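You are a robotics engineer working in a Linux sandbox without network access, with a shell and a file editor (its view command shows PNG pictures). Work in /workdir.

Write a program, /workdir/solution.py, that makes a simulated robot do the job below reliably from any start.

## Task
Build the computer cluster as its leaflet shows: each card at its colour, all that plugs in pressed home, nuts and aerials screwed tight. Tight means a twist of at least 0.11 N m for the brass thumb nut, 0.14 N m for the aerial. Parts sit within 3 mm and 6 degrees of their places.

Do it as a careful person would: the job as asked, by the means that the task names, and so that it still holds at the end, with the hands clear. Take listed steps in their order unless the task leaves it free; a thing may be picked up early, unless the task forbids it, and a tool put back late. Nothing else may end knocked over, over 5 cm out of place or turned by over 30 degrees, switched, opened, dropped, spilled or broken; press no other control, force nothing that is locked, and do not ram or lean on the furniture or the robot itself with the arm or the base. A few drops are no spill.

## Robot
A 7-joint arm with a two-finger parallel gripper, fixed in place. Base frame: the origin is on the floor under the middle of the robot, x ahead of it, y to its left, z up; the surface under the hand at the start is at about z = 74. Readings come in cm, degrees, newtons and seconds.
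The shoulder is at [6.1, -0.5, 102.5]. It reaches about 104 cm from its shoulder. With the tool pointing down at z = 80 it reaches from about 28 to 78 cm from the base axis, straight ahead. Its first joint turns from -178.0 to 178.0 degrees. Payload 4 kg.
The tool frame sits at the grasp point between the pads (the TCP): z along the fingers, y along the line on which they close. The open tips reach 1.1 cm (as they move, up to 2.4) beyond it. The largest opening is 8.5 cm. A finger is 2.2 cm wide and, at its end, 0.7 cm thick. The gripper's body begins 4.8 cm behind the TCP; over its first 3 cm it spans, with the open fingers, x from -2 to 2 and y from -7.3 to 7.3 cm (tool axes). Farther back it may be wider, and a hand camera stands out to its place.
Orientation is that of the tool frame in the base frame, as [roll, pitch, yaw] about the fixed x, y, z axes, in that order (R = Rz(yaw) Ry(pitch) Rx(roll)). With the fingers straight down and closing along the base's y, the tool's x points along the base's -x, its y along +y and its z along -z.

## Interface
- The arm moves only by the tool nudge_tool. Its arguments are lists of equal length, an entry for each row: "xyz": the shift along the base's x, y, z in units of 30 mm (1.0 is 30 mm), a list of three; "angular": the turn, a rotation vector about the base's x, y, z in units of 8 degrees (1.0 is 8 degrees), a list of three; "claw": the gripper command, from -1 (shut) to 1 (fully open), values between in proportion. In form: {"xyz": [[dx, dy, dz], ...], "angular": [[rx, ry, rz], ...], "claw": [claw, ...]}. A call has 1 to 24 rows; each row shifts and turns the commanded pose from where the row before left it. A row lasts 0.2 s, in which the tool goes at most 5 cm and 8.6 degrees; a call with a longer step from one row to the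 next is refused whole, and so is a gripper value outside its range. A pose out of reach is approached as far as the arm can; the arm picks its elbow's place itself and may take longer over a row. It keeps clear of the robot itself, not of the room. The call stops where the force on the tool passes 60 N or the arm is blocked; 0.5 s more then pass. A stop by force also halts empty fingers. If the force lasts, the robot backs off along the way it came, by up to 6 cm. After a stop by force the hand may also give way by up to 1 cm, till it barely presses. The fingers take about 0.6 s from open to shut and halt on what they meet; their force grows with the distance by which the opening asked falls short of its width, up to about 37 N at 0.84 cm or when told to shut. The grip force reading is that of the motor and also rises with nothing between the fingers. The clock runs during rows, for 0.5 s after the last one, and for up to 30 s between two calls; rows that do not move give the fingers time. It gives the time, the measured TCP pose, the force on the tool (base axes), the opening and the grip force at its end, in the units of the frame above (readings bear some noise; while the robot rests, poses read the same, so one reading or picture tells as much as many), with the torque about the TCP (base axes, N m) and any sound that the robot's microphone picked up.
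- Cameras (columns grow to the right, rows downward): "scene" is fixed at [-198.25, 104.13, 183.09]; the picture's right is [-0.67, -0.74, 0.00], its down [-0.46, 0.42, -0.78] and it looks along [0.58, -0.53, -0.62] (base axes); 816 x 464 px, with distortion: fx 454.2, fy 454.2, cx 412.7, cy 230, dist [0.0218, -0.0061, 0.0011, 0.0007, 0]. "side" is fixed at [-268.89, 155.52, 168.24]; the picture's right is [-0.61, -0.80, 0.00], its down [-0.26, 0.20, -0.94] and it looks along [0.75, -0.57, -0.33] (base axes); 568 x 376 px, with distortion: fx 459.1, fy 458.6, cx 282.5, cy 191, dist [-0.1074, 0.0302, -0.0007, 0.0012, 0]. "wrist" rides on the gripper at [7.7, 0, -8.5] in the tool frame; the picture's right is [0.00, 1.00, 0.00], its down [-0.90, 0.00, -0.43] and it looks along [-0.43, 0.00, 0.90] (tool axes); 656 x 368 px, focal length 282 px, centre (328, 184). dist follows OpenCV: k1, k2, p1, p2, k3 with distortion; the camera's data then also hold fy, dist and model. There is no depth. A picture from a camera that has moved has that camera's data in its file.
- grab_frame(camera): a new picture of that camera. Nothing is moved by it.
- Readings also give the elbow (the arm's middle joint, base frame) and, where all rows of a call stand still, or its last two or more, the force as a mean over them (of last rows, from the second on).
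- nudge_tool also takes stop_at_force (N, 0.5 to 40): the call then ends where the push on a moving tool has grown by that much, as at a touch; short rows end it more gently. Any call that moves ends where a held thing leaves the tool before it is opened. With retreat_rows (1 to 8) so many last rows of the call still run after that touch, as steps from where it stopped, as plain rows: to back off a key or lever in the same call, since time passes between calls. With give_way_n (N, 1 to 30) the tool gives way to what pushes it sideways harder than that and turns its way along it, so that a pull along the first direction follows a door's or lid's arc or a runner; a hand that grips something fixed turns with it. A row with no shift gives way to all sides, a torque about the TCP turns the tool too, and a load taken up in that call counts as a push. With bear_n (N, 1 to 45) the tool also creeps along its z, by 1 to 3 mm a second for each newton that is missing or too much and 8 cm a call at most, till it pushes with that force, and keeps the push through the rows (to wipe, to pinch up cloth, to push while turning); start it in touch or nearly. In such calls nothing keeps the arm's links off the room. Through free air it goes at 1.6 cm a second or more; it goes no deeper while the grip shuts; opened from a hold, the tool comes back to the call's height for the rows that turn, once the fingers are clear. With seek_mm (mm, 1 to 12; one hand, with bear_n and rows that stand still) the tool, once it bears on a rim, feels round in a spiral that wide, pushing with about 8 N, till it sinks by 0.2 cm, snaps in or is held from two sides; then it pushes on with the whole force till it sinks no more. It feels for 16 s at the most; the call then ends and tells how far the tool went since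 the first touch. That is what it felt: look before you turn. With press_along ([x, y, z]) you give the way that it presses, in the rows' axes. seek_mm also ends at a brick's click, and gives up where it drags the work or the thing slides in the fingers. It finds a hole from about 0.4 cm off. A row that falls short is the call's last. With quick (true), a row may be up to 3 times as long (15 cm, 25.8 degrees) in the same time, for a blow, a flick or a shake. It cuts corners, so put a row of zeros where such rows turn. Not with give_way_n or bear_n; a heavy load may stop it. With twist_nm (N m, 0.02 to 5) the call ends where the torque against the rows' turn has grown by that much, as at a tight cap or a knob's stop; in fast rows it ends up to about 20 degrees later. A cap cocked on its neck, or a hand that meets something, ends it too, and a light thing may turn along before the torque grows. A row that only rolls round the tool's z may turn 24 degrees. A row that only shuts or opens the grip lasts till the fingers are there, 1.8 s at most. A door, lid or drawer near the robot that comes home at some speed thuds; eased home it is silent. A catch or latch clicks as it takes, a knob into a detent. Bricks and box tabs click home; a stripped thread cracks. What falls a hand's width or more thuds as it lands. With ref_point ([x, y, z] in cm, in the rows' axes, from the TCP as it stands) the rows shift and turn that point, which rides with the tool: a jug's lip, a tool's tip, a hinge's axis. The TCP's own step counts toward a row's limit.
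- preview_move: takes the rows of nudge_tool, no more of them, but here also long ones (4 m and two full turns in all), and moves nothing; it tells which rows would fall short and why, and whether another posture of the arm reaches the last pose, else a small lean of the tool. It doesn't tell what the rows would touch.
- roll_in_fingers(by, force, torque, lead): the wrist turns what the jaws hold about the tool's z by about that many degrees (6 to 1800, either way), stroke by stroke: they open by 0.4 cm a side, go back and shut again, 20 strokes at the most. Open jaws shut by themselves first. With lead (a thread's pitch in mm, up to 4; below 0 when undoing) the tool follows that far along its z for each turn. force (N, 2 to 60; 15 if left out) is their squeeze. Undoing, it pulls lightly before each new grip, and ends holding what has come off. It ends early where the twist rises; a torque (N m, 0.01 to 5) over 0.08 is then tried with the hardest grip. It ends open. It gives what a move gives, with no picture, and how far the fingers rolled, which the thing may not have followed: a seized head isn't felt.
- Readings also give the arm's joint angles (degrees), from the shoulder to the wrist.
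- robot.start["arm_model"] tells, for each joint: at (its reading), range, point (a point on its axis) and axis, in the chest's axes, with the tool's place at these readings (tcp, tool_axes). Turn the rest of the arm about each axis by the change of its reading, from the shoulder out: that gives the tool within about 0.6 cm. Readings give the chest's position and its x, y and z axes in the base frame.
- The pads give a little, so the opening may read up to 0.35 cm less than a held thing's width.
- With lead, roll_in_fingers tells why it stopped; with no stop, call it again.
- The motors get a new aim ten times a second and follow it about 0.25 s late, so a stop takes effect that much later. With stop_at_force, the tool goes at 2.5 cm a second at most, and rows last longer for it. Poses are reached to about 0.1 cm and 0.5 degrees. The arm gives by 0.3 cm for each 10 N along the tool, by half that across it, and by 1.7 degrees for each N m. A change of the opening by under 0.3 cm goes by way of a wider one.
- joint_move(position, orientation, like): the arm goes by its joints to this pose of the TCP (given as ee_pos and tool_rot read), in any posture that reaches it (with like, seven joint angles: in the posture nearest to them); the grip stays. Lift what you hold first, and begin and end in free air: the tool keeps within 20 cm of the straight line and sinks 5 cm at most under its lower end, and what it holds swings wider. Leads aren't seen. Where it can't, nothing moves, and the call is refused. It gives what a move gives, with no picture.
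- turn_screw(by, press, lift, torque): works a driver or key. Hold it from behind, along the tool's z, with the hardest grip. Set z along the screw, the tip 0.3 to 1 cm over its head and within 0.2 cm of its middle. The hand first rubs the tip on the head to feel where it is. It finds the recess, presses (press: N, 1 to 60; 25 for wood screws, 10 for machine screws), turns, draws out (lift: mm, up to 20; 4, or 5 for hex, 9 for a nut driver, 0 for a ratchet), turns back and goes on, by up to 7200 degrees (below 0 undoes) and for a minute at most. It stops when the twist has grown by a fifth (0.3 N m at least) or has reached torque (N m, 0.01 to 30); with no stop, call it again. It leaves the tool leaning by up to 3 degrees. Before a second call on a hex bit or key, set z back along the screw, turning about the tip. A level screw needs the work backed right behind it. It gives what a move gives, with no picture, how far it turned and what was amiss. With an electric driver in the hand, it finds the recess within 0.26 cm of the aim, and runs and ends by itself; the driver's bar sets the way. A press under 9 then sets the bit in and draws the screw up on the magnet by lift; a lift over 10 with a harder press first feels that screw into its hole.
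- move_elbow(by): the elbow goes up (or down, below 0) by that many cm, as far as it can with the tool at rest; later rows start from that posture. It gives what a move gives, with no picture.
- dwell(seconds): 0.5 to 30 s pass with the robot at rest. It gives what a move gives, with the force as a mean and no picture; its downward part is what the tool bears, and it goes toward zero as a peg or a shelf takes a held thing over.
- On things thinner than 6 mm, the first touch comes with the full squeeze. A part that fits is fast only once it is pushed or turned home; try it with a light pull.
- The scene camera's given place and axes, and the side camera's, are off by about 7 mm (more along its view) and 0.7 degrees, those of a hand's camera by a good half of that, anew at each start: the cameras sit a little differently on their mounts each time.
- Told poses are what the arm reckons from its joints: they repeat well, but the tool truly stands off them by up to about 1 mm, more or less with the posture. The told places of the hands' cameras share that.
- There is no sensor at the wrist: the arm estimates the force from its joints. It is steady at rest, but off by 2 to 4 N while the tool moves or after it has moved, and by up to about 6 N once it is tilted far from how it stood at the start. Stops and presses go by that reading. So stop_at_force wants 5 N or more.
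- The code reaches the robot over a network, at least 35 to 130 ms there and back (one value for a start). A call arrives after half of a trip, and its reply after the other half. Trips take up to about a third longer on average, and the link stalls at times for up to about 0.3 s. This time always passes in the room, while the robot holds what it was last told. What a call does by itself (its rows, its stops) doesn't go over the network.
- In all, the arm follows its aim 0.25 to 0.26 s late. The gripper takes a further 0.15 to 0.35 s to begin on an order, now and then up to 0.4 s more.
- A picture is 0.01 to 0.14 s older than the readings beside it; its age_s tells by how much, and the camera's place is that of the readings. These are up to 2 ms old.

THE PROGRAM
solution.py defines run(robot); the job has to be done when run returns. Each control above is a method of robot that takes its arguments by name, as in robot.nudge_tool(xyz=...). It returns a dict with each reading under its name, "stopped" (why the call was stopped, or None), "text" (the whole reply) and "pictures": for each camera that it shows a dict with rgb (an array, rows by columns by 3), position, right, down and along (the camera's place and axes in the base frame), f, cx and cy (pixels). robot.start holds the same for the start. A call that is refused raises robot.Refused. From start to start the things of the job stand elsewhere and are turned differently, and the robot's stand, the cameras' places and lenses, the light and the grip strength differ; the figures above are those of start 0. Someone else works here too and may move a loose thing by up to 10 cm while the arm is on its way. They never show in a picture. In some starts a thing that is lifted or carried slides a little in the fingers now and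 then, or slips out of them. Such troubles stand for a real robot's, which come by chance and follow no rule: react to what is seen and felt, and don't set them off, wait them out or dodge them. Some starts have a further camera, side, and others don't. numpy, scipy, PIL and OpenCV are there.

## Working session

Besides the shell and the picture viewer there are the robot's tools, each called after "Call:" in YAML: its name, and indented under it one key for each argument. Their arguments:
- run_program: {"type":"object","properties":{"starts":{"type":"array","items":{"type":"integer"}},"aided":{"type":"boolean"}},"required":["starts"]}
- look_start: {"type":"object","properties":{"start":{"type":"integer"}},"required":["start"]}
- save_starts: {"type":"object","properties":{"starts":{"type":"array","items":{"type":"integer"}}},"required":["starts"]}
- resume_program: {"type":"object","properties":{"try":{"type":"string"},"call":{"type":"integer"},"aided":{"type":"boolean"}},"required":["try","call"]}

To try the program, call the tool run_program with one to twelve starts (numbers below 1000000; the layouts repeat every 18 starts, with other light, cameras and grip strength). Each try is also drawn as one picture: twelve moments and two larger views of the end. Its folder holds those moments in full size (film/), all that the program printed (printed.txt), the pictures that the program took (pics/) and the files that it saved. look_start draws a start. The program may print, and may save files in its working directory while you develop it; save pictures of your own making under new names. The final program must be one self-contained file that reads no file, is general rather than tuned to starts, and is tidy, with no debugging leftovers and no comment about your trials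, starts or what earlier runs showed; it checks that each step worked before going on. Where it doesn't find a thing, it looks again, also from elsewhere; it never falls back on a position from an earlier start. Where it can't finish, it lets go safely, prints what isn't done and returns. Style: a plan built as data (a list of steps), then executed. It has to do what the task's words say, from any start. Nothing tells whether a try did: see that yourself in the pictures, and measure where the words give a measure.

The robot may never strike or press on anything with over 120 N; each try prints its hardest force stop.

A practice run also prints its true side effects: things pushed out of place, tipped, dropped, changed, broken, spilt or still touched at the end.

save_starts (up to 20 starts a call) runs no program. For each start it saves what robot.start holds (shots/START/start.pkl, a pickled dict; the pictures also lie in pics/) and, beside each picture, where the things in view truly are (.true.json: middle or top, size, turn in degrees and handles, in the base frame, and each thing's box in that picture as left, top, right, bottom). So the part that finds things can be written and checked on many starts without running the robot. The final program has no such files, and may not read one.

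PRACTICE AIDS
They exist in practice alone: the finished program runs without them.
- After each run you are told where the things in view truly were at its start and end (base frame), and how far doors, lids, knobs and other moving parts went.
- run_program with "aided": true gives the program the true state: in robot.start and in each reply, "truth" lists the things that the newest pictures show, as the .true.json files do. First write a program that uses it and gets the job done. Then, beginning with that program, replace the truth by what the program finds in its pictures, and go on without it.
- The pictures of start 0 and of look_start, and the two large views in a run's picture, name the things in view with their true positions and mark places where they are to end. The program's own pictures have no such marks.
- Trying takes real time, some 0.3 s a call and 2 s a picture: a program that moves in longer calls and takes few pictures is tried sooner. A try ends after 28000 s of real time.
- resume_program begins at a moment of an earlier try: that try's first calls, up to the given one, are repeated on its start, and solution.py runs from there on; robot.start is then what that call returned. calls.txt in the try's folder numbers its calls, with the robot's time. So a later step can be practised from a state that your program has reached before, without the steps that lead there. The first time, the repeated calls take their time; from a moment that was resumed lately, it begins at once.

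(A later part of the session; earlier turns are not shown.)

Call:
run_program:
  starts: [118,119,120,121,122,123,124,125,126,127]
  aided: true

```text
start 118: the program ran to its end; ended at 1336 s after 518 calls; force stops 0; side effects: none; picture: runs/019_start118/film.png
truly, at the start (base frame, cm): cluster chassis middle [42.0, 51.5, 79.6], turned -46.0 degrees; dust filter middle [68.4, 32.7, 77.9], turned -45.0 degrees; cluster fan middle [74.3, 21.8, 77.0], turned 125.0 degrees; locking bar middle [10.0, 51.9, 74.4], turned 113.0 degrees; red computer card middle [29.0, 69.3, 78.6], turned -45.0 degrees; boot stick middle [10.2, 60.5, 76.2], turned -45.0 degrees; yellow computer card middle [23.9, 74.4, 78.6], turned -45.0 degrees; boot stick middle [12.6, 58.1, 76.2], turned -45.0 degrees; green computer card middle [31.6, 66.7, 78.6], turned -45.0 degrees; boot stick middle [15.0, 55.7, 76.2], turned -45.0 degrees; blue computer card middle [26.5, 71.8, 78.6], turned -45.0 degrees; boot stick middle [17.4, 53.3, 76.2], turned -45.0 degrees; storage drive middle [62.8, 38.3, 78.3], turned -45.0 degrees; storage drive middle [65.6, 35.5, 78.3], turned -45.0 degrees; power module middle [43.1, 29.7, 75.7], turned -100.0 degrees; radio module middle [60.8, 8.7, 75.3], turned 81.0 degrees
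truly, at the end (base frame, cm): cluster chassis middle [41.3, 49.2, 79.6], turned -42.0 degrees; dust filter middle [31.5, 58.2, 78.6], turned -42.0 degrees; cluster fan middle [33.8, 56.1, 78.1], turned 138.0 degrees; locking bar middle [40.4, 48.3, 84.0], turned 138.0 degrees; red computer card middle [37.9, 52.4, 79.4], turned -42.0 degrees; boot stick middle [41.2, 51.4, 84.6], turned -42.0 degrees; yellow computer card middle [40.2, 50.3, 79.4], turned -42.0 degrees; boot stick middle [38.8, 53.5, 84.6], turned -42.0 degrees; green computer card middle [42.6, 48.1, 79.4], turned -42.0 degrees; boot stick middle [43.5, 49.2, 84.6], turned -42.0 degrees; blue computer card middle [45.0, 46.0, 79.4], turned -43.0 degrees; boot stick middle [45.9, 47.0, 84.6], turned -42.0 degrees; storage drive middle [51.3, 40.2, 79.0], turned -42.0 degrees; storage drive middle [49.0, 42.2, 79.0], turned -42.0 degrees; power module middle [32.8, 47.6, 76.9], turned -42.0 degrees; radio module middle [40.6, 40.6, 76.5], turned 137.0 degrees
The cluster is built.

start 119: the program ran to its end; ended at 1296 s after 512 calls; force stops 0; side effects: none; picture: runs/019_start119/film.png
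truly, at the start (base frame, cm): cluster chassis middle [34.6, 40.3, 79.6], turned -45.0 degrees; dust filter middle [61.4, 25.6, 77.9], turned -45.0 degrees; cluster fan middle [41.2, 54.2, 77.0], turned -87.0 degrees; locking bar middle [6.0, 61.8, 74.4], turned 115.0 degrees; red computer card middle [21.9, 62.2, 78.6], turned -45.0 degrees; boot stick middle [3.1, 53.5, 76.2], turned -45.0 degrees; yellow computer card middle [16.8, 67.3, 78.6], turned -45.0 degrees; boot stick middle [5.5, 51.1, 76.2], turned -45.0 degrees; green computer card middle [24.5, 59.7, 78.6], turned -45.0 degrees; boot stick middle [7.9, 48.6, 76.2], turned -45.0 degrees; blue computer card middle [19.4, 64.8, 78.6], turned -45.0 degrees; boot stick middle [10.3, 46.2, 76.2], turned -45.0 degrees; storage drive middle [55.7, 31.3, 78.3], turned -45.0 degrees; storage drive middle [58.5, 28.4, 78.3], turned -45.0 degrees; power module middle [49.0, 46.4, 75.7], turned -67.0 degrees; radio module middle [34.7, 8.7, 75.3], turned -111.0 degrees
truly, at the end (base frame, cm): cluster chassis middle [34.6, 40.3, 79.6], turned -45.0 degrees; dust filter middle [25.2, 49.8, 78.6], turned -45.0 degrees; cluster fan middle [27.5, 47.6, 78.1], turned 135.0 degrees; locking bar middle [33.6, 39.4, 84.0], turned 135.0 degrees; red computer card middle [31.3, 43.7, 79.4], turned -45.0 degrees; boot stick middle [32.3, 44.7, 84.6], turned -45.0 degrees; yellow computer card middle [33.6, 41.4, 79.4], turned -45.0 degrees; boot stick middle [39.1, 37.9, 84.6], turned -45.0 degrees; green computer card middle [35.8, 39.2, 79.4], turned -45.0 degrees; boot stick middle [34.6, 42.5, 84.6], turned -45.0 degrees; blue computer card middle [38.1, 36.9, 79.4], turned -45.0 degrees; boot stick middle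 [36.8, 40.2, 84.6], turned -45.0 degrees; storage drive middle [44.1, 30.8, 79.0], turned -45.0 degrees; storage drive middle [42.0, 33.0, 79.0], turned -45.0 degrees; power module middle [26.1, 39.1, 76.9], turned -45.0 degrees; radio module middle [33.4, 31.8, 76.5], turned -45.0 degrees
The cluster is built.

start 120: the program ran to its end; ended at 1345 s after 515 calls; force stops 0; side effects: none; picture: runs/019_start120/film.png
truly, at the start (base frame, cm): cluster chassis middle [41.7, 33.2, 79.6], turned -45.0 degrees; dust filter middle [68.4, 18.5, 77.9], turned -45.0 degrees; cluster fan middle [32.0, 22.9, 77.0], turned 141.0 degrees; locking bar middle [39.9, 9.0, 74.4], turned 137.0 degrees; red computer card middle [29.0, 55.1, 78.6], turned -45.0 degrees; boot stick middle [10.2, 46.4, 76.2], turned -45.0 degrees; yellow computer card middle [23.9, 60.2, 78.6], turned -45.0 degrees; boot stick middle [12.6, 44.0, 76.2], turned -45.0 degrees; green computer card middle [31.6, 52.6, 78.6], turned -45.0 degrees; boot stick middle [15.0, 41.6, 76.2], turned -45.0 degrees; blue computer card middle [26.5, 57.7, 78.6], turned -45.0 degrees; boot stick middle [17.4, 39.2, 76.2], turned -45.0 degrees; storage drive middle [62.8, 24.2, 78.3], turned -45.0 degrees; storage drive middle [65.6, 21.4, 78.3], turned -45.0 degrees; power module middle [57.6, 36.7, 75.7], turned 176.0 degrees; radio module middle [62.8, 1.7, 75.3], turned 121.0 degrees
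truly, at the end (base frame, cm): cluster chassis middle [41.8, 33.3, 79.6], turned -45.0 degrees; dust filter middle [32.3, 42.7, 78.6], turned -45.0 degrees; cluster fan middle [34.6, 40.5, 78.1], turned 135.0 degrees; locking bar middle [40.8, 32.3, 84.0], turned 135.0 degrees; red computer card middle [38.5, 36.6, 79.4], turned -45.0 degrees; boot stick middle [39.5, 37.6, 84.6], turned -45.0 degrees; yellow computer card middle [40.7, 34.4, 79.4], turned -45.0 degrees; boot stick middle [41.7, 35.4, 84.6], turned -45.0 degrees; green computer card middle [43.0, 32.1, 79.4], turned -45.0 degrees; boot stick middle [46.3, 30.9, 84.6], turned -45.0 degrees; blue computer card middle [45.3, 29.8, 79.4], turned -45.0 degrees; boot stick middle [44.0, 33.1, 84.6], turned -45.0 degrees; storage drive middle [49.1, 25.9, 79.0], turned -45.0 degrees; storage drive middle [51.3, 23.8, 79.0], turned -45.0 degrees; power module middle [33.2, 32.0, 76.9], turned -45.0 degrees; radio module middle [40.6, 24.7, 76.5], turned 135.0 degrees
The cluster is built.

start 121: the program ran to its end; ended at 3594 s after 1586 calls; force stops 0; side effects: none; picture: runs/019_start121/film.png
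truly, at the start (base frame, cm): cluster chassis middle [48.8, 40.3, 79.6], turned -45.0 degrees; dust filter middle [75.5, 25.6, 77.9], turned -45.0 degrees; cluster fan middle [54.3, 53.3, 77.0], turned 23.0 degrees; locking bar middle [37.5, 29.0, 74.4], turned -45.0 degrees; red computer card middle [36.1, 62.2, 78.6], turned -45.0 degrees; boot stick middle [17.3, 53.5, 76.2], turned -45.0 degrees; yellow computer card middle [31.0, 67.3, 78.6], turned -45.0 degrees; boot stick middle [19.7, 51.1, 76.2], turned -45.0 degrees; green computer card middle [38.6, 59.7, 78.6], turned -45.0 degrees; boot stick middle [22.1, 48.6, 76.2], turned -45.0 degrees; blue computer card middle [33.5, 64.8, 78.6], turned -45.0 degrees; boot stick middle [24.5, 46.2, 76.2], turned -45.0 degrees; storage drive middle [69.9, 31.3, 78.3], turned -45.0 degrees; storage drive middle [72.7, 28.4, 78.3], turned -45.0 degrees; power module middle [69.2, 8.2, 75.7], turned -102.0 degrees; radio module middle [40.6, 30.1, 75.3], turned -45.0 degrees
truly, at the end (base frame, cm): cluster chassis middle [48.8, 40.4, 79.6], turned -45.0 degrees; dust filter middle [39.4, 49.8, 78.6], turned -45.0 degrees; cluster fan middle [41.6, 47.5, 78.1], turned 135.0 degrees; locking bar middle [47.9, 39.4, 84.0], turned -45.0 degrees; red computer card middle [45.5, 43.7, 79.4], turned -45.0 degrees; boot stick middle [46.5, 44.8, 84.6], turned -45.0 degrees; yellow computer card middle [47.8, 41.5, 79.4], turned -45.0 degrees; boot stick middle [53.3, 38.0, 84.6], turned -45.0 degrees; green computer card middle [50.0, 39.2, 79.4], turned -45.0 degrees; boot stick middle [51.0, 40.2, 84.6], turned -45.0 degrees; blue computer card middle [52.3, 36.9, 79.4], turned -45.0 degrees; boot stick middle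 [48.8, 42.5, 84.6], turned -45.0 degrees; storage drive middle [58.3, 30.9, 79.0], turned -45.0 degrees; storage drive middle [56.2, 33.0, 79.0], turned 135.0 degrees; power module middle [40.3, 39.2, 76.9], turned -45.0 degrees; radio module middle [47.6, 31.8, 76.5], turned -45.0 degrees
green card: stopped in row 3: the held thing left the tool; the commanded pose is now the measured one
green card: it could not be turned upright
green card: it could not be turned upright
green card: it could not be turned upright
green card: it could not be turned upright
green card: it could not be turned upright
green card: stopped in row 5: the held thing left the tool; the commanded pose is now the measured one
green card: it could not be turned upright
green card: stopped in row 5: the held thing left the tool; the commanded pose is now the measured one
The cluster is built.

start 122: the program ran to its end; ended at 2557 s after 1097 calls; force stops 0; side effects: none; picture: runs/019_start122/film.png
truly, at the start (base frame, cm): cluster chassis middle [41.7, 33.2, 79.6], turned -45.0 degrees; dust filter middle [68.4, 18.5, 77.9], turned -45.0 degrees; cluster fan middle [60.7, 3.3, 77.0], turned -152.0 degrees; locking bar middle [30.2, 20.0, 74.4], turned -41.0 degrees; red computer card middle [29.0, 55.1, 78.6], turned -45.0 degrees; boot stick middle [10.2, 46.4, 76.2], turned -45.0 degrees; yellow computer card middle [23.9, 60.2, 78.6], turned -45.0 degrees; boot stick middle [12.6, 44.0, 76.2], turned -45.0 degrees; green computer card middle [31.6, 52.6, 78.6], turned -45.0 degrees; boot stick middle [15.0, 41.6, 76.2], turned -45.0 degrees; blue computer card middle [26.5, 57.7, 78.6], turned -45.0 degrees; boot stick middle [17.4, 39.2, 76.2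], turned -45.0 degrees; storage drive middle [62.8, 24.2, 78.3], turned -45.0 degrees; storage drive middle [65.6, 21.4, 78.3], turned -45.0 degrees; power module middle [74.6, 5.1, 75.7], turned 128.0 degrees; radio module middle [61.1, 34.7, 75.3], turned 166.0 degrees
truly, at the end (base frame, cm): cluster chassis middle [41.7, 33.2, 79.6], turned -45.0 degrees; dust filter middle [32.3, 42.7, 78.6], turned -45.0 degrees; cluster fan middle [34.5, 40.4, 78.1], turned -45.0 degrees; locking bar middle [40.7, 32.3, 84.0], turned -45.0 degrees; red computer card middle [38.4, 36.6, 79.4], turned -45.0 degrees; yellow computer card middle [40.7, 34.3, 79.4], turned -45.0 degrees; boot stick middle [46.2, 30.9, 84.6], turned -45.0 degrees; green computer card middle [42.9, 32.1, 79.4], turned -45.0 degrees; boot stick middle [43.9, 33.1, 84.6], turned -45.0 degrees; blue computer card middle [45.2, 29.8, 79.4], turned -45.0 degrees; boot stick middle [41.6, 35.3, 84.7], turned -45.0 degrees; storage drive middle [49.1, 25.9, 79.0], turned -45.0 degrees; storage drive middle [51.2, 23.8, 79.0], turned -45.0 degrees; power module middle [33.2, 32.0, 76.9], turned 135.0 degrees; radio module middle [40.5, 24.7, 76.5], turned 135.0 degrees; aerial middle [37.6, 47.8, 81.5], turned 105.0 degrees
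power module: it cannot be put there as it is held
power module: stopped in row 17: the held thing left the tool; the commanded pose is now the measured one
power module: stopped in row 4: the held thing left the tool; the commanded pose is now the measured one
power module: it could not be turned upright
radio module: stopped in row 13: the held thing left the tool; the commanded pose is now the measured one
boot stick: stopped in row 8: the held thing left the tool; the commanded pose is now the measured one
boot stick: stopped in row 1: the held thing left the tool; the commanded pose is now the measured one
The cluster is built.

start 123: the program ran to its end; ended at 1554 s after 629 calls; force stops 0; side effects: none; picture: runs/019_start123/film.png
truly, at the start (base frame, cm): cluster chassis middle [45.3, 36.8, 79.6], turned -45.0 degrees; dust filter middle [72.0, 22.1, 77.9], turned -45.0 degrees; cluster fan middle [77.9, 6.0, 77.0], turned -47.0 degrees; locking bar middle [34.9, 18.8, 74.4], turned -52.0 degrees; red computer card middle [32.5, 58.7, 78.6], turned -45.0 degrees; boot stick middle [13.7, 49.9, 76.2], turned -45.0 degrees; yellow computer card middle [27.5, 63.8, 78.6], turned -45.0 degrees; boot stick middle [16.1, 47.5, 76.2], turned -45.0 degrees; green computer card middle [35.1, 56.1, 78.6], turned -45.0 degrees; boot stick middle [18.5, 45.1, 76.2], turned -45.0 degrees; blue computer card middle [30.0, 61.2, 78.6], turned -45.0 degrees; boot stick middle [20.9, 42.7, 76.2], turned -45.0 degrees; storage drive middle [66.3, 27.7, 78.3], turned -45.0 degrees; storage drive middle [69.2, 24.9, 78.3], turned -45.0 degrees; power module middle [62.4, -3.2, 75.7], turned -142.0 degrees; radio module middle [47.4, 4.8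, 75.3], turned 11.0 degrees
truly, at the end (base frame, cm): cluster chassis middle [45.3, 36.8, 79.6], turned -45.0 degrees; dust filter middle [35.8, 46.3, 78.6], turned -45.0 degrees; cluster fan middle [38.1, 44.0, 78.1], turned 135.0 degrees; locking bar middle [44.3, 35.8, 84.0], turned -45.0 degrees; red computer card middle [42.0, 40.1, 79.4], turned -45.0 degrees; boot stick middle [43.0, 41.2, 84.6], turned -45.0 degrees; yellow computer card middle [44.2, 37.9, 79.4], turned -46.0 degrees; boot stick middle [49.7, 34.3, 84.6], turned -45.0 degrees; green computer card middle [46.5, 35.6, 79.4], turned -45.0 degrees; boot stick middle [47.5, 36.6, 84.6], turned -45.0 degrees; blue computer card middle [48.7, 33.3, 79.4], turned -46.0 degrees; boot stick middle [45.2, 38.9, 84.6], turned -45.0 degrees; storage drive middle [54.7, 27.3, 79.0], turned -45.0 degrees; storage drive middle [52.6, 29.4, 79.0], turned -45.0 degrees; power module middle [36.7, 35.6, 76.9], turned -45.0 degrees; radio module middle [44.0, 28.2, 76.5], turned -45.0 degrees
red card: it did not go in
red card: it did not settle upright
red card: stopped in row 5: the held thing left the tool; the commanded pose is now the measured one
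blue card: stopped in row 3: the held thing left the tool; the commanded pose is now the measured one
The cluster is built.

start 124: the program ran to its end; ended at 1321 s after 522 calls; force stops 0; side effects: none; picture: runs/019_start124/film.png
truly, at the start (base frame, cm): cluster chassis middle [45.3, 43.8, 79.6], turned -45.0 degrees; dust filter middle [72.0, 29.1, 77.9], turned -45.0 degrees; cluster fan middle [58.2, 50.3, 77.0], turned 45.0 degrees; locking bar middle [33.8, 31.5, 74.4], turned -24.0 degrees; red computer card middle [32.5, 65.7, 78.6], turned -45.0 degrees; yellow computer card middle [27.5, 70.8, 78.6], turned -45.0 degrees; green computer card middle [35.1, 63.2, 78.6], turned -45.0 degrees; blue computer card middle [30.0, 68.3, 78.6], turned -45.0 degrees; storage drive middle [66.3, 34.8, 78.3], turned -45.0 degrees; storage drive middle [69.2, 32.0, 78.3], turned -45.0 degrees; power module middle [64.5, 2.0, 75.7], turned -60.0 degrees; radio module middle [39.8, 21.3, 75.3], turned -145.0 degrees; brass thumb nut middle [24.7, 57.6, 74.6], turned 3.0 degrees; aerial middle [64.3, 21.9, 78.9], turned -45.0 degrees; brass thumb nut middle [48.4, 13.3, 74.6], turned 86.0 degrees; aerial middle [67.2, 19.1, 78.9], turned -45.0 degrees
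truly, at the end (base frame, cm): cluster chassis middle [45.2, 43.7, 79.6], turned -45.0 degrees; dust filter middle [35.6, 53.1, 78.6], turned -45.0 degrees; cluster fan middle [37.9, 50.9, 78.1], turned -44.0 degrees; locking bar middle [44.2, 42.8, 84.0], turned 135.0 degrees; red computer card middle [41.8, 47.0, 79.4], turned -45.0 degrees; boot stick middle [42.8, 48.1, 84.6], turned -45.0 degrees; yellow computer card middle [44.1, 44.8, 79.4], turned -45.0 degrees; boot stick middle [45.1, 45.8, 84.6], turned -45.0 degrees; green computer card middle [46.4, 42.5, 79.4], turned -45.0 degrees; boot stick middle [47.4, 43.6, 84.6], turned -45.0 degrees; blue computer card middle [48.7, 40.3, 79.4], turned -45.0 degrees; boot stick middle [49.7, 41.3, 84.6], turned -45.0 degrees; storage drive middle [54.7, 34.3, 79.0], turned -45.0 degrees; storage drive middle [52.6, 36.4, 79.0], turned -45.0 degrees; power module middle [36.6, 42.4, 76.9], turned -45.0 degrees; radio module middle [44.1, 35.1, 76.5], turned 135.0 degrees
The cluster is built.

start 125: the program ran to its end; ended at 1362 s after 532 calls; force stops 0; side effects: none; picture: runs/019_start125/film.png
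truly, at the start (base frame, cm): cluster chassis middle [38.2, 43.8, 79.6], turned -45.0 degrees; dust filter middle [64.9, 29.1, 77.9], turned -45.0 degrees; cluster fan middle [77.1, 38.6, 77.0], turned -47.0 degrees; locking bar middle [9.9, 45.4, 74.4], turned -36.0 degrees; red computer card middle [25.5, 65.7, 78.6], turned -45.0 degrees; boot stick middle [6.6, 57.0, 76.2], turned -45.0 degrees; yellow computer card middle [20.4, 70.8, 78.6], turned -45.0 degrees; boot stick middle [9.1, 54.6, 76.2], turned -45.0 degrees; green computer card middle [28.0, 63.2, 78.6], turned -45.0 degrees; boot stick middle [11.5, 52.2, 76.2], turned -45.0 degrees; blue computer card middle [22.9, 68.3, 78.6], turned -45.0 degrees; boot stick middle [13.9, 49.8, 76.2], turned -45.0 degrees; storage drive middle [59.3, 34.8, 78.3], turned -45.0 degrees; storage drive middle [62.1, 32.0, 78.3], turned -45.0 degrees; power module middle [28.3, 30.7, 75.7], turned -28.0 degrees; radio module middle [58.0, 9.5, 75.3], turned -14.0 degrees
truly, at the end (base frame, cm): cluster chassis middle [38.2, 43.8, 79.6], turned -45.0 degrees; dust filter middle [28.8, 53.3, 78.6], turned -45.0 degrees; cluster fan middle [31.0, 51.0, 78.1], turned -45.0 degrees; locking bar middle [37.3, 42.9, 84.0], turned -45.0 degrees; red computer card middle [34.9, 47.2, 79.4], turned -45.0 degrees; boot stick middle [35.9, 48.3, 84.6], turned -45.0 degrees; yellow computer card middle [37.2, 45.0, 79.4], turned -45.0 degrees; boot stick middle [38.2, 46.0, 84.6], turned -45.0 degrees; green computer card middle [39.4, 42.7, 79.4], turned -45.0 degrees; boot stick middle [42.7, 41.5, 84.6], turned -45.0 degrees; blue computer card middle [41.7, 40.4, 79.4], turned -45.0 degrees; boot stick middle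 [40.4, 43.7, 84.6], turned -45.0 degrees; storage drive middle [47.7, 34.4, 79.0], turned -45.0 degrees; storage drive middle [45.6, 36.5, 79.0], turned -45.0 degrees; power module middle [29.7, 42.7, 76.9], turned 135.0 degrees; radio module middle [37.0, 35.3, 76.5], turned 134.0 degrees
The cluster is built.

start 126: the program ran to its end; ended at 2215 s after 981 calls; force stops 0; side effects: none; picture: runs/019_start126/film.png
truly, at the start (base frame, cm): cluster chassis middle [41.4, 45.3, 79.6], turned -58.0 degrees; dust filter middle [64.9, 29.1, 77.9], turned -45.0 degrees; cluster fan middle [32.8, 30.0, 77.0], turned -121.0 degrees; locking bar middle [11.9, 61.1, 74.4], turned 155.0 degrees; red computer card middle [25.5, 65.7, 78.6], turned -45.0 degrees; boot stick middle [6.6, 57.0, 76.2], turned -45.0 degrees; yellow computer card middle [20.4, 70.8, 78.6], turned -45.0 degrees; boot stick middle [9.1, 54.6, 76.2], turned -45.0 degrees; green computer card middle [28.0, 63.2, 78.6], turned -45.0 degrees; blue computer card middle [22.9, 68.3, 78.6], turned -45.0 degrees; storage drive middle [59.3, 34.8, 78.3], turned -45.0 degrees; storage drive middle [62.1, 32.0, 78.3], turned -45.0 degrees; power module middle [57.5, 9.7, 75.7], turned 84.0 degrees; radio module middle [72.1, 22.3, 75.3], turned 122.0 degrees; brass thumb nut middle [25.7, 35.7, 74.6], turned -53.0 degrees; aerial middle [57.3, 21.9, 78.9], turned -45.0 degrees
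truly, at the end (base frame, cm): cluster chassis middle [41.4, 45.2, 79.6], turned -58.0 degrees; dust filter middle [34.2, 56.5, 78.6], turned -58.0 degrees; cluster fan middle [36.0, 53.8, 78.1], turned 122.0 degrees; locking bar middle [40.2, 44.6, 84.0], turned 122.0 degrees; red computer card middle [38.9, 49.3, 79.4], turned -58.0 degrees; boot stick middle [40.1, 50.1, 84.6], turned -58.0 degrees; yellow computer card middle [40.6, 46.6, 79.4], turned -58.0 degrees; boot stick middle [9.1, 54.6, 76.2], turned -45.0 degrees; green computer card middle [42.3, 43.8, 79.4], turned -58.0 degrees; boot stick middle [11.5, 52.2, 76.2], turned -45.0 degrees; blue computer card middle [44.0, 41.1, 79.4], turned -58.0 degrees; storage drive middle [47.0, 36.5, 79.0], turned -58.0 degrees; storage drive middle [48.6, 33.9, 79.0], turned -57.0 degrees; power module middle [32.8, 46.0, 76.9], turned 122.0 degrees; radio module middle [38.4, 37.1, 76.6], turned -57.0 degrees; brass thumb nut middle [36.0, 51.1, 85.1], turned 1.0 degrees
drive: it cannot be put there as it is held
red card: it did not go in
blue card: it cannot be put there as it is held
locking bar: the fingers did not close on it as they should
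locking bar: the fingers did not close on it as they should
locking bar: the fingers did not close on it as they should
locking bar: the fingers did not close on it as they should
locking bar: the hand fell short of its pose
locking bar: the fingers did not close on it as they should
locking bar: the fingers did not close on it as they should
boot stick: the fingers did not close on it as they should
boot stick: the fingers did not close on it as they should
boot stick: the fingers did not close on it as they should
boot stick: the fingers did not close on it as they should
boot stick: stopped in row 5: the force on the tool changed by as much as was asked; the commanded pose now lies on the row's line, as far along as the tool got
boot stick: stopped in row 6: the force on the tool changed by as much as was asked; the commanded pose now lies on the row's line, as far along as the tool got
boot stick: stopped in row 6: the force on the tool changed by as much as was asked; the commanded pose now lies on the row's line, as far along as the tool got
boot stick: it was not where it had been seen
boot stick: the fingers did not close on it as they should
boot stick: the fingers did not close on it as they should
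boot stick: the fingers did not close on it as they should
boot stick: stopped in row 6: the force on the tool changed by as much as was asked; the commanded pose now lies on the row's line, as far along as the tool got
boot stick: stopped in row 5: the force on the tool changed by as much as was asked; the commanded pose now lies on the row's line, as far along as the tool got
boot stick: stopped in row 6: the force on the tool changed by as much as was asked; the commanded pose now lies on the row's line, as far along as the tool got
boot stick: the fingers did not close on it as they should
boot stick: it is not home
boot stick: no grip was found for it
Stopped, as the boot stick could not be put in. Not done: boot stick, boot stick, boot stick, aerial, aerial

start 127: the program ran to its end; ended at 1365 s after 536 calls; force stops 0; side effects: none; picture: runs/019_start127/film.png
truly, at the start (base frame, cm): cluster chassis middle [52.3, 36.8, 79.6], turned -45.0 degrees; dust filter middle [79.1, 22.1, 77.9], turned -45.0 degrees; cluster fan middle [63.6, 18.3, 77.0], turned -59.0 degrees; locking bar middle [37.7, 28.1, 74.4], turned -29.0 degrees; red computer card middle [39.6, 58.7, 78.6], turned -45.0 degrees; boot stick middle [20.8, 49.9, 76.2], turned -45.0 degrees; yellow computer card middle [34.5, 63.8, 78.6], turned -45.0 degrees; boot stick middle [23.2, 47.5, 76.2], turned -45.0 degrees; green computer card middle [42.2, 56.1, 78.6], turned -45.0 degrees; boot stick middle [25.6, 45.1, 76.2], turned -45.0 degrees; blue computer card middle [37.1, 61.2, 78.6], turned -45.0 degrees; boot stick middle [28.0, 42.7, 76.2], turned -45.0 degrees; storage drive middle [73.4, 27.7, 78.3], turned -45.0 degrees; storage drive middle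 [76.2, 24.9, 78.3], turned -45.0 degrees; power module middle [44.2, 20.5, 75.7], turned 176.0 degrees; radio module middle [73.1, 5.7, 75.3], turned -7.0 degrees
truly, at the end (base frame, cm): cluster chassis middle [52.2, 36.6, 79.6], turned -45.0 degrees; dust filter middle [42.9, 46.2, 78.6], turned 135.0 degrees; cluster fan middle [45.1, 43.9, 78.1], turned -46.0 degrees; locking bar middle [51.3, 35.7, 84.0], turned -45.0 degrees; red computer card middle [49.0, 40.0, 79.4], turned -45.0 degrees; yellow computer card middle [51.2, 37.7, 79.4], turned -45.0 degrees; boot stick middle [56.7, 34.2, 84.6], turned -46.0 degrees; green computer card middle [53.5, 35.5, 79.4], turned -45.0 degrees; boot stick middle [54.4, 36.5, 84.6], turned -46.0 degrees; blue computer card middle [55.7, 33.2, 79.4], turned -45.0 degrees; storage drive middle [61.6, 27.1, 79.0], turned -45.0 degrees; storage drive middle [59.5, 29.2, 79.0], turned 135.0 degrees; power module middle [43.7, 35.5, 76.9], turned -45.0 degrees; radio module middle [51.0, 28.1, 76.5], turned -45.0 degrees; aerial middle [66.8, 32.4, 81.5], turned 45.0 degrees; brass thumb nut middle [56.7, 30.1, 85.1], turned 63.0 degrees
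yellow card: it did not go in
The cluster is built.
```

```bash
cd /workdir/dev; cat L.sh; ./L.sh 019_126 10 11 | cut -c1-230 | head -90
```

```text
#!/bin/bash
# L.sh run from to [grep]
awk "/=== STEP $2 /,/=== STEP $3 /" /workdir/runs/${1/_/_start}/log.txt | grep -E "${4:-.}" | tr -s ' ' | sed -e 's/stopped in row [0-9]*: the force on the tool changed by as mu[a-z ]*/TOUCH /' -e 's/-0\. /0 /g; s/-0\.\]/0]/g; s/\[ /[/g; s/ \]/]/g; s/ c[0-9]* / /; s/\(\.[0-9][0-9]\)[0-9]*/\1/g; s/\b0\.\([0-9]\)/.\1/g; s/None/-/g' | cut -c1-170
 649 p106 === STEP 10 locking bar real 902 cpu 70 mem 252
 656 p108 inspect locking bar .33 at [46.29 15.43 74.4] [0 0 1.] d [-.01 0 0.] [0 0 0.] ERR [34.39 -45.67 0.] yaw-20 tilt0/0 [.32 .31 .33 .31]
 656 p108 plan locking bar ROUGH cost 3.88 w1.6 grip [-7.4 0. .47] lean8 roll-48 open3.4 c0.75 - -
 663 p109 follow locking bar .50 d [.02 -.24 0.] [0. 0. -.1] ERR [34.41 -45.91 0.] yaw-20 tilt0/0
 670 p109 gripped locking bar 1.63 .00
 678 p111 inspect locking bar .28 at [46.11 15.2 74.39] [0 0 1.] d [0. -.01 0.] [0. 0 0] ERR [34.21 -45.9 -.01] yaw-20 tilt0/0 [.28 .25 .28 .24]
 678 p111 SETBACK locking bar the fingers did not close on it as they should
 678 p111 plan locking bar ROUGH cost 3.71 w1.6 grip [-7.11 0. .49] lean5 roll-52 open3.4 c1.08 - -
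 686 p112 follow locking bar .50 d [.24 -.01 0] [0. 0. 0.] ERR [34.44 -45.91 -.01] yaw-20 tilt0/0
 693 p112 gripped locking bar 1.56 .00
 703 p114 inspect locking bar .30 at [46.1 15.24 74.39] [0. 0 1.] d [0. -.01 0.] [0. 0. 0] ERR [34.2 -45.86 -.01] yaw-20 tilt0/0 [.27 .22 .3 .25]
 703 p114 SETBACK locking bar the fingers did not close on it as they should
 703 p114 plan locking bar ROUGH cost 4.19 w1.7 grip [7.44 0 .39] lean5 roll-74 open3.5 c1.08 - -
 711 p115 follow locking bar .48 d [.11 .11 0.] [0. 0. 0.] ERR [34.31 -45.74 -.01] yaw-20 tilt0/0
 719 p115 gripped locking bar 1.70 .00
 727 p117 inspect locking bar .30 at [46.13 15.25 74.39] [0. 0 1.] d [0. -.01 0.] [0. 0. 0.] ERR [34.23 -45.85 -.01] yaw-20 tilt0/0 [.3 .23 .3 .23]
 727 p117 SETBACK locking bar the fingers did not close on it as they should
 727 p117 plan locking bar ROUGH cost 3.95 w1.5 grip [7.31 -.01 .39] lean6 roll101 open3.3 c1.11 - -
 740 p118 follow locking bar .53 d [.09 .05 0] [0. 0 0.] ERR [34.32 -45.81 -.01] yaw-20 tilt0/0
 748 p118 gripped locking bar 1.51 .00
 756 p120 inspect locking bar .42 at [47.13 14.35 74.39] [0 0 1.] d [0. -.01 0] [0 0 0.] ERR [35.23 -46.75 -.01] yaw-20 tilt0/0 [.4 .38 .42 .38]
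 756 p120 SETBACK locking bar the fingers did not close on it as they should
 763 p122 inspect chassis .62 at [41.31 45.28 79.45] [0. 0 1.] d [-1.11 1.79 -.05] [0 0 0] ERR [-.09 -.02 -.05] yaw0 tilt0/0 [.62 .19 .16]
 794 p131 pocket boot stick .15 d [-.03 .06 0.] [0 -.7 0] ERR [37.57 -36.81 -.01] yaw-0 tilt1/0
 794 p131 pocket boot stick .10 d [-.05 .03 0.] [0 -1.3 0] ERR [35.22 -34.4 -.01] yaw-0 tilt1/0
 794 p131 pocket boot stick .12 d [.01 .07 0.] [0 .4 0] ERR [32.71 -31.94 -.01] yaw-0 tilt0/0
 794 p131 pocket boot stick .18 d [.02 .08 0.] [0 .3 0.] ERR [30.3 -29.54 -.01] yaw-0 tilt0/0
 794 p131 pocket boot stick .15 d [-.03 .06 0.] [0 -.7 0] ERR [37.57 -36.81 -.01] yaw-0 tilt1/0
 794 p131 pocket boot stick .10 d [-.05 .03 0.] [0 -1.3 0] ERR [35.22 -34.4 -.01] yaw-0 tilt1/0
 794 p131 pocket boot stick .12 d [.01 .07 0.] [0 .4 0] ERR [32.71 -31.94 -.01] yaw-0 tilt0/0
 794 p131 pocket boot stick .18 d [.02 .08 0.] [0 .3 0.] ERR [30.3 -29.54 -.01] yaw-0 tilt0/0
 794 p131 pocket boot stick .15 d [-.03 .06 0.] [0 -.7 0] ERR [37.57 -36.81 -.01] yaw-0 tilt1/0
 794 p131 pocket boot stick .10 d [-.05 .03 0.] [0 -1.3 0] ERR [35.22 -34.4 -.01] yaw-0 tilt1/0
 794 p131 pocket boot stick .12 d [.01 .07 0.] [0 .4 0] ERR [32.71 -31.94 -.01] yaw-0 tilt0/0
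 794 p131 pocket boot stick .18 d [.02 .08 0.] [0 .3 0.] ERR [30.3 -29.54 -.01] yaw-0 tilt0/0
 794 p131 pocket boot stick .15 d [-.03 .06 0.] [0 -.7 0] ERR [37.57 -36.81 -.01] yaw-0 tilt1/0
 794 p131 pocket boot stick .10 d [-.05 .03 0.] [0 -1.3 0] ERR [35.22 -34.4 -.01] yaw-0 tilt1/0
 794 p131 pocket boot stick .12 d [.01 .07 0.] [0 .4 0] ERR [32.71 -31.94 -.01] yaw-0 tilt0/0
 794 p131 pocket boot stick .18 d [.02 .08 0.] [0 .3 0.] ERR [30.3 -29.54 -.01] yaw-0 tilt0/0
 794 p131 pocket aerial .04 d [.01 -.01 0] [0. .7 0] 
 794 p131 pocket aerial .01 d [.01 0 0] [0. .3 0] 
 794 p131 pocket aerial .04 d [.01 -.01 0] [0. .7 0] 
 794 p131 pocket aerial .01 d [.01 0 0] [0. .3 0] 
 794 p131 spot locking bar .40 at [46.27 15.47 74.39] [0. 0 1.] d [0. 0. 0.] [0. 0. 0.] ERR [34.37 -45.63 -.01] yaw-20 tilt0/0
 794 p131 spot thumb nut .53 at [25.63 35.76 74.63] [0. 0 1.] d [0. 0. 0.] [0. 0. 0.] 
 794 p131 spot thumb nut .50 at [34.95 22.57 74.63] [0 0 1.] d [0. 0. 0.] [0. 0. 0.] 
 794 p131 spot boot stick .28 at [56.2 21.22 74.76] [0. 1. 0] d [0. 0. 0.] [0. 0. 0.] ERR [42.3 -28.58 -1.44] yaw-81 tilt90/0
 794 p131 spot boot stick .27 at [59.6 18.12 74.76] [0. 1. 0] d [0. 0. 0.] [0. 0. 0.] ERR [45.7 -31.68 -1.44] yaw-89 tilt90/0
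 794 p131 spot boot stick .27 at [10.96 53.48 74.38] [-1. 0. 0] d [0. 0. 0.] [0. 0. 0.] ERR [-.54 1.28 -1.82] yaw-26 tilt90/0
 794 p131 spot boot stick .27 at [13.48 51.41 74.38] [-1. 0 0] d [0. 0. 0.] [0. 0. 0.] ERR [-.42 1.61 -1.82] yaw45 tilt90/0
 794 p131 spot aerial .66 at [60.09 19.04 78.45] [0 0. 1.] d [0. 0. 0.] [0. 0. 0.] 
 794 p131 spot aerial .62 at [57.28 21.88 78.45] [0 0 1.] d [0. 0. 0.] [0. 0. 0.] 
 814 p133 inspect locking bar .33 at [46.26 15.45 74.39] [0. 0 1.] d [0. 0 0] [0. 0 0.] ERR [34.36 -45.65 -.01] yaw-20 tilt0/0 [.33 .28 .32 .28]
 814 p133 plan locking bar cost 9.85 w1.5 grip [3.07 0. .64] lean7 roll105 open3.3 c2.25 | lean7 roll63 open3.3 c0.32 goal [40.13 44.53]
 824 p134 follow locking bar .44 d [.01 -.14 0.] [0. 0. 0] ERR [34.37 -45.78 -.01] yaw-20 tilt0/0
 832 p134 SETBACK locking bar the hand fell short of its pose
 832 p134 plan locking bar ROUGH cost 3.96 w1.7 grip [6.98 -.02 .43] lean4 roll-67 open3.5 c0.75 - -
 842 p135 follow locking bar .47 d [-.01 -.01 0.] [0. 0. 0.] ERR [34.37 -45.79 -.01] yaw-20 tilt0/0
 850 p135 gripped locking bar 1.74 .00
 859 p137 inspect locking bar .29 at [46.11 15.24 74.39] [0. 0 1.] d [0. -.01 0.] [0. 0. 0.] ERR [34.21 -45.86 -.01] yaw-20 tilt0/0 [.26 .24 .29 .25]
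 859 p137 SETBACK locking bar the fingers did not close on it as they should
 859 p137 plan locking bar ROUGH cost 5.02 w1.6 grip [-.36 -.02 .47] lean9 roll-61 open3.4 c2.71 - -
 866 p138 follow locking bar .55 d [.09 .12 0] [0. 0 0.] ERR [34.3 -45.74 -.01] yaw-20 tilt0/0
 874 p138 gripped locking bar 1.63 .00
 883 p140 inspect locking bar .30 at [46.1 15.22 74.39] [0. 0 1.] d [0. 0 0.] [0. 0. 0.] ERR [34.2 -45.88 -.01] yaw-20 tilt0/0 [.29 .24 .3 .24]
 883 p140 SETBACK locking bar the fingers did not close on it as they should
 890 p142 inspect chassis .57 at [41.33 45.27 79.49] [0. 0 1.] d [0 0 0] [0 0. 0] ERR [-.07 -.03 -.01] yaw0 tilt0/0 [.57 .57]
 922 p151 pocket boot stick .16 d [-.03 .08 0.] [0 -.5 0] ERR [37.55 -36.81 -.01] yaw-0 tilt0/0
 922 p151 pocket boot stick .10 d [-.01 .06 0.] [0 -.2 0.] ERR [35.15 -34.37 -.01] yaw-0 tilt0/0
 922 p151 pocket boot stick .11 d [.02 .08 0.] [0 .4 0] ERR [32.7 -31.95 -.01] yaw-0 tilt0/0
 922 p151 pocket boot stick .18 d [0. .09 0.] [0 0. 0.] ERR [30.31 -29.57 -.01] yaw-0 tilt0/0
 922 p151 pocket boot stick .16 d [-.03 .08 0.] [0 -.5 0] ERR [37.55 -36.81 -.01] yaw-0 tilt0/0
 922 p151 pocket boot stick .10 d [-.01 .06 0.] [0 -.2 0.] ERR [35.15 -34.37 -.01] yaw-0 tilt0/0
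 922 p151 pocket boot stick .11 d [.02 .08 0.] [0 .4 0] ERR [32.7 -31.95 -.01] yaw-0 tilt0/0
 922 p151 pocket boot stick .18 d [0. .09 0.] [0 0. 0.] ERR [30.31 -29.57 -.01] yaw-0 tilt0/0
 922 p151 pocket boot stick .16 d [-.03 .08 0.] [0 -.5 0] ERR [37.55 -36.81 -.01] yaw-0 tilt0/0
 922 p151 pocket boot stick .10 d [-.01 .06 0.] [0 -.2 0.] ERR [35.15 -34.37 -.01] yaw-0 tilt0/0
 922 p151 pocket boot stick .11 d [.02 .08 0.] [0 .4 0] ERR [32.7 -31.95 -.01] yaw-0 tilt0/0
 922 p151 pocket boot stick .18 d [0. .09 0.] [0 0. 0.] ERR [30.31 -29.57 -.01] yaw-0 tilt0/0
 922 p151 pocket boot stick .16 d [-.03 .08 0.] [0 -.5 0] ERR [37.55 -36.81 -.01] yaw-0 tilt0/0
 922 p151 pocket boot stick .10 d [-.01 .06 0.] [0 -.2 0.] ERR [35.15 -34.37 -.01] yaw-0 tilt0/0
 922 p151 pocket boot stick .11 d [.02 .08 0.] [0 .4 0] ERR [32.7 -31.95 -.01] yaw-0 tilt0/0
 922 p151 pocket boot stick .18 d [0. .09 0.] [0 0. 0.] ERR [30.31 -29.57 -.01] yaw-0 tilt0/0
 922 p151 pocket aerial .04 d [.02 -.01 0] [0. 1.2 0] 
 922 p151 pocket aerial .01 d [-.01 -.01 0] [0. -.2 0.] 
 922 p151 pocket aerial .04 d [.02 -.01 0] [0. 1.2 0] 
 922 p151 pocket aerial .01 d [-.01 -.01 0] [0. -.2 0.] 
 922 p151 spot locking bar .68 at [11.86 61.17 74.39] [0. 0 1.] d [0. 0. 0.] [0. 0. 0.] ERR [-.04 .07 -.01] yaw-0 tilt0/0
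 922 p151 spot thumb nut .52 at [25.64 35.75 74.63] [0. 0 1.] d [0. 0. 0.] [0. 0. 0.] 
 922 p151 spot thumb nut .49 at [34.93 22.57 74.63] [0 0 1.] d [0. 0. 0.] [0. 0. 0.] 
```

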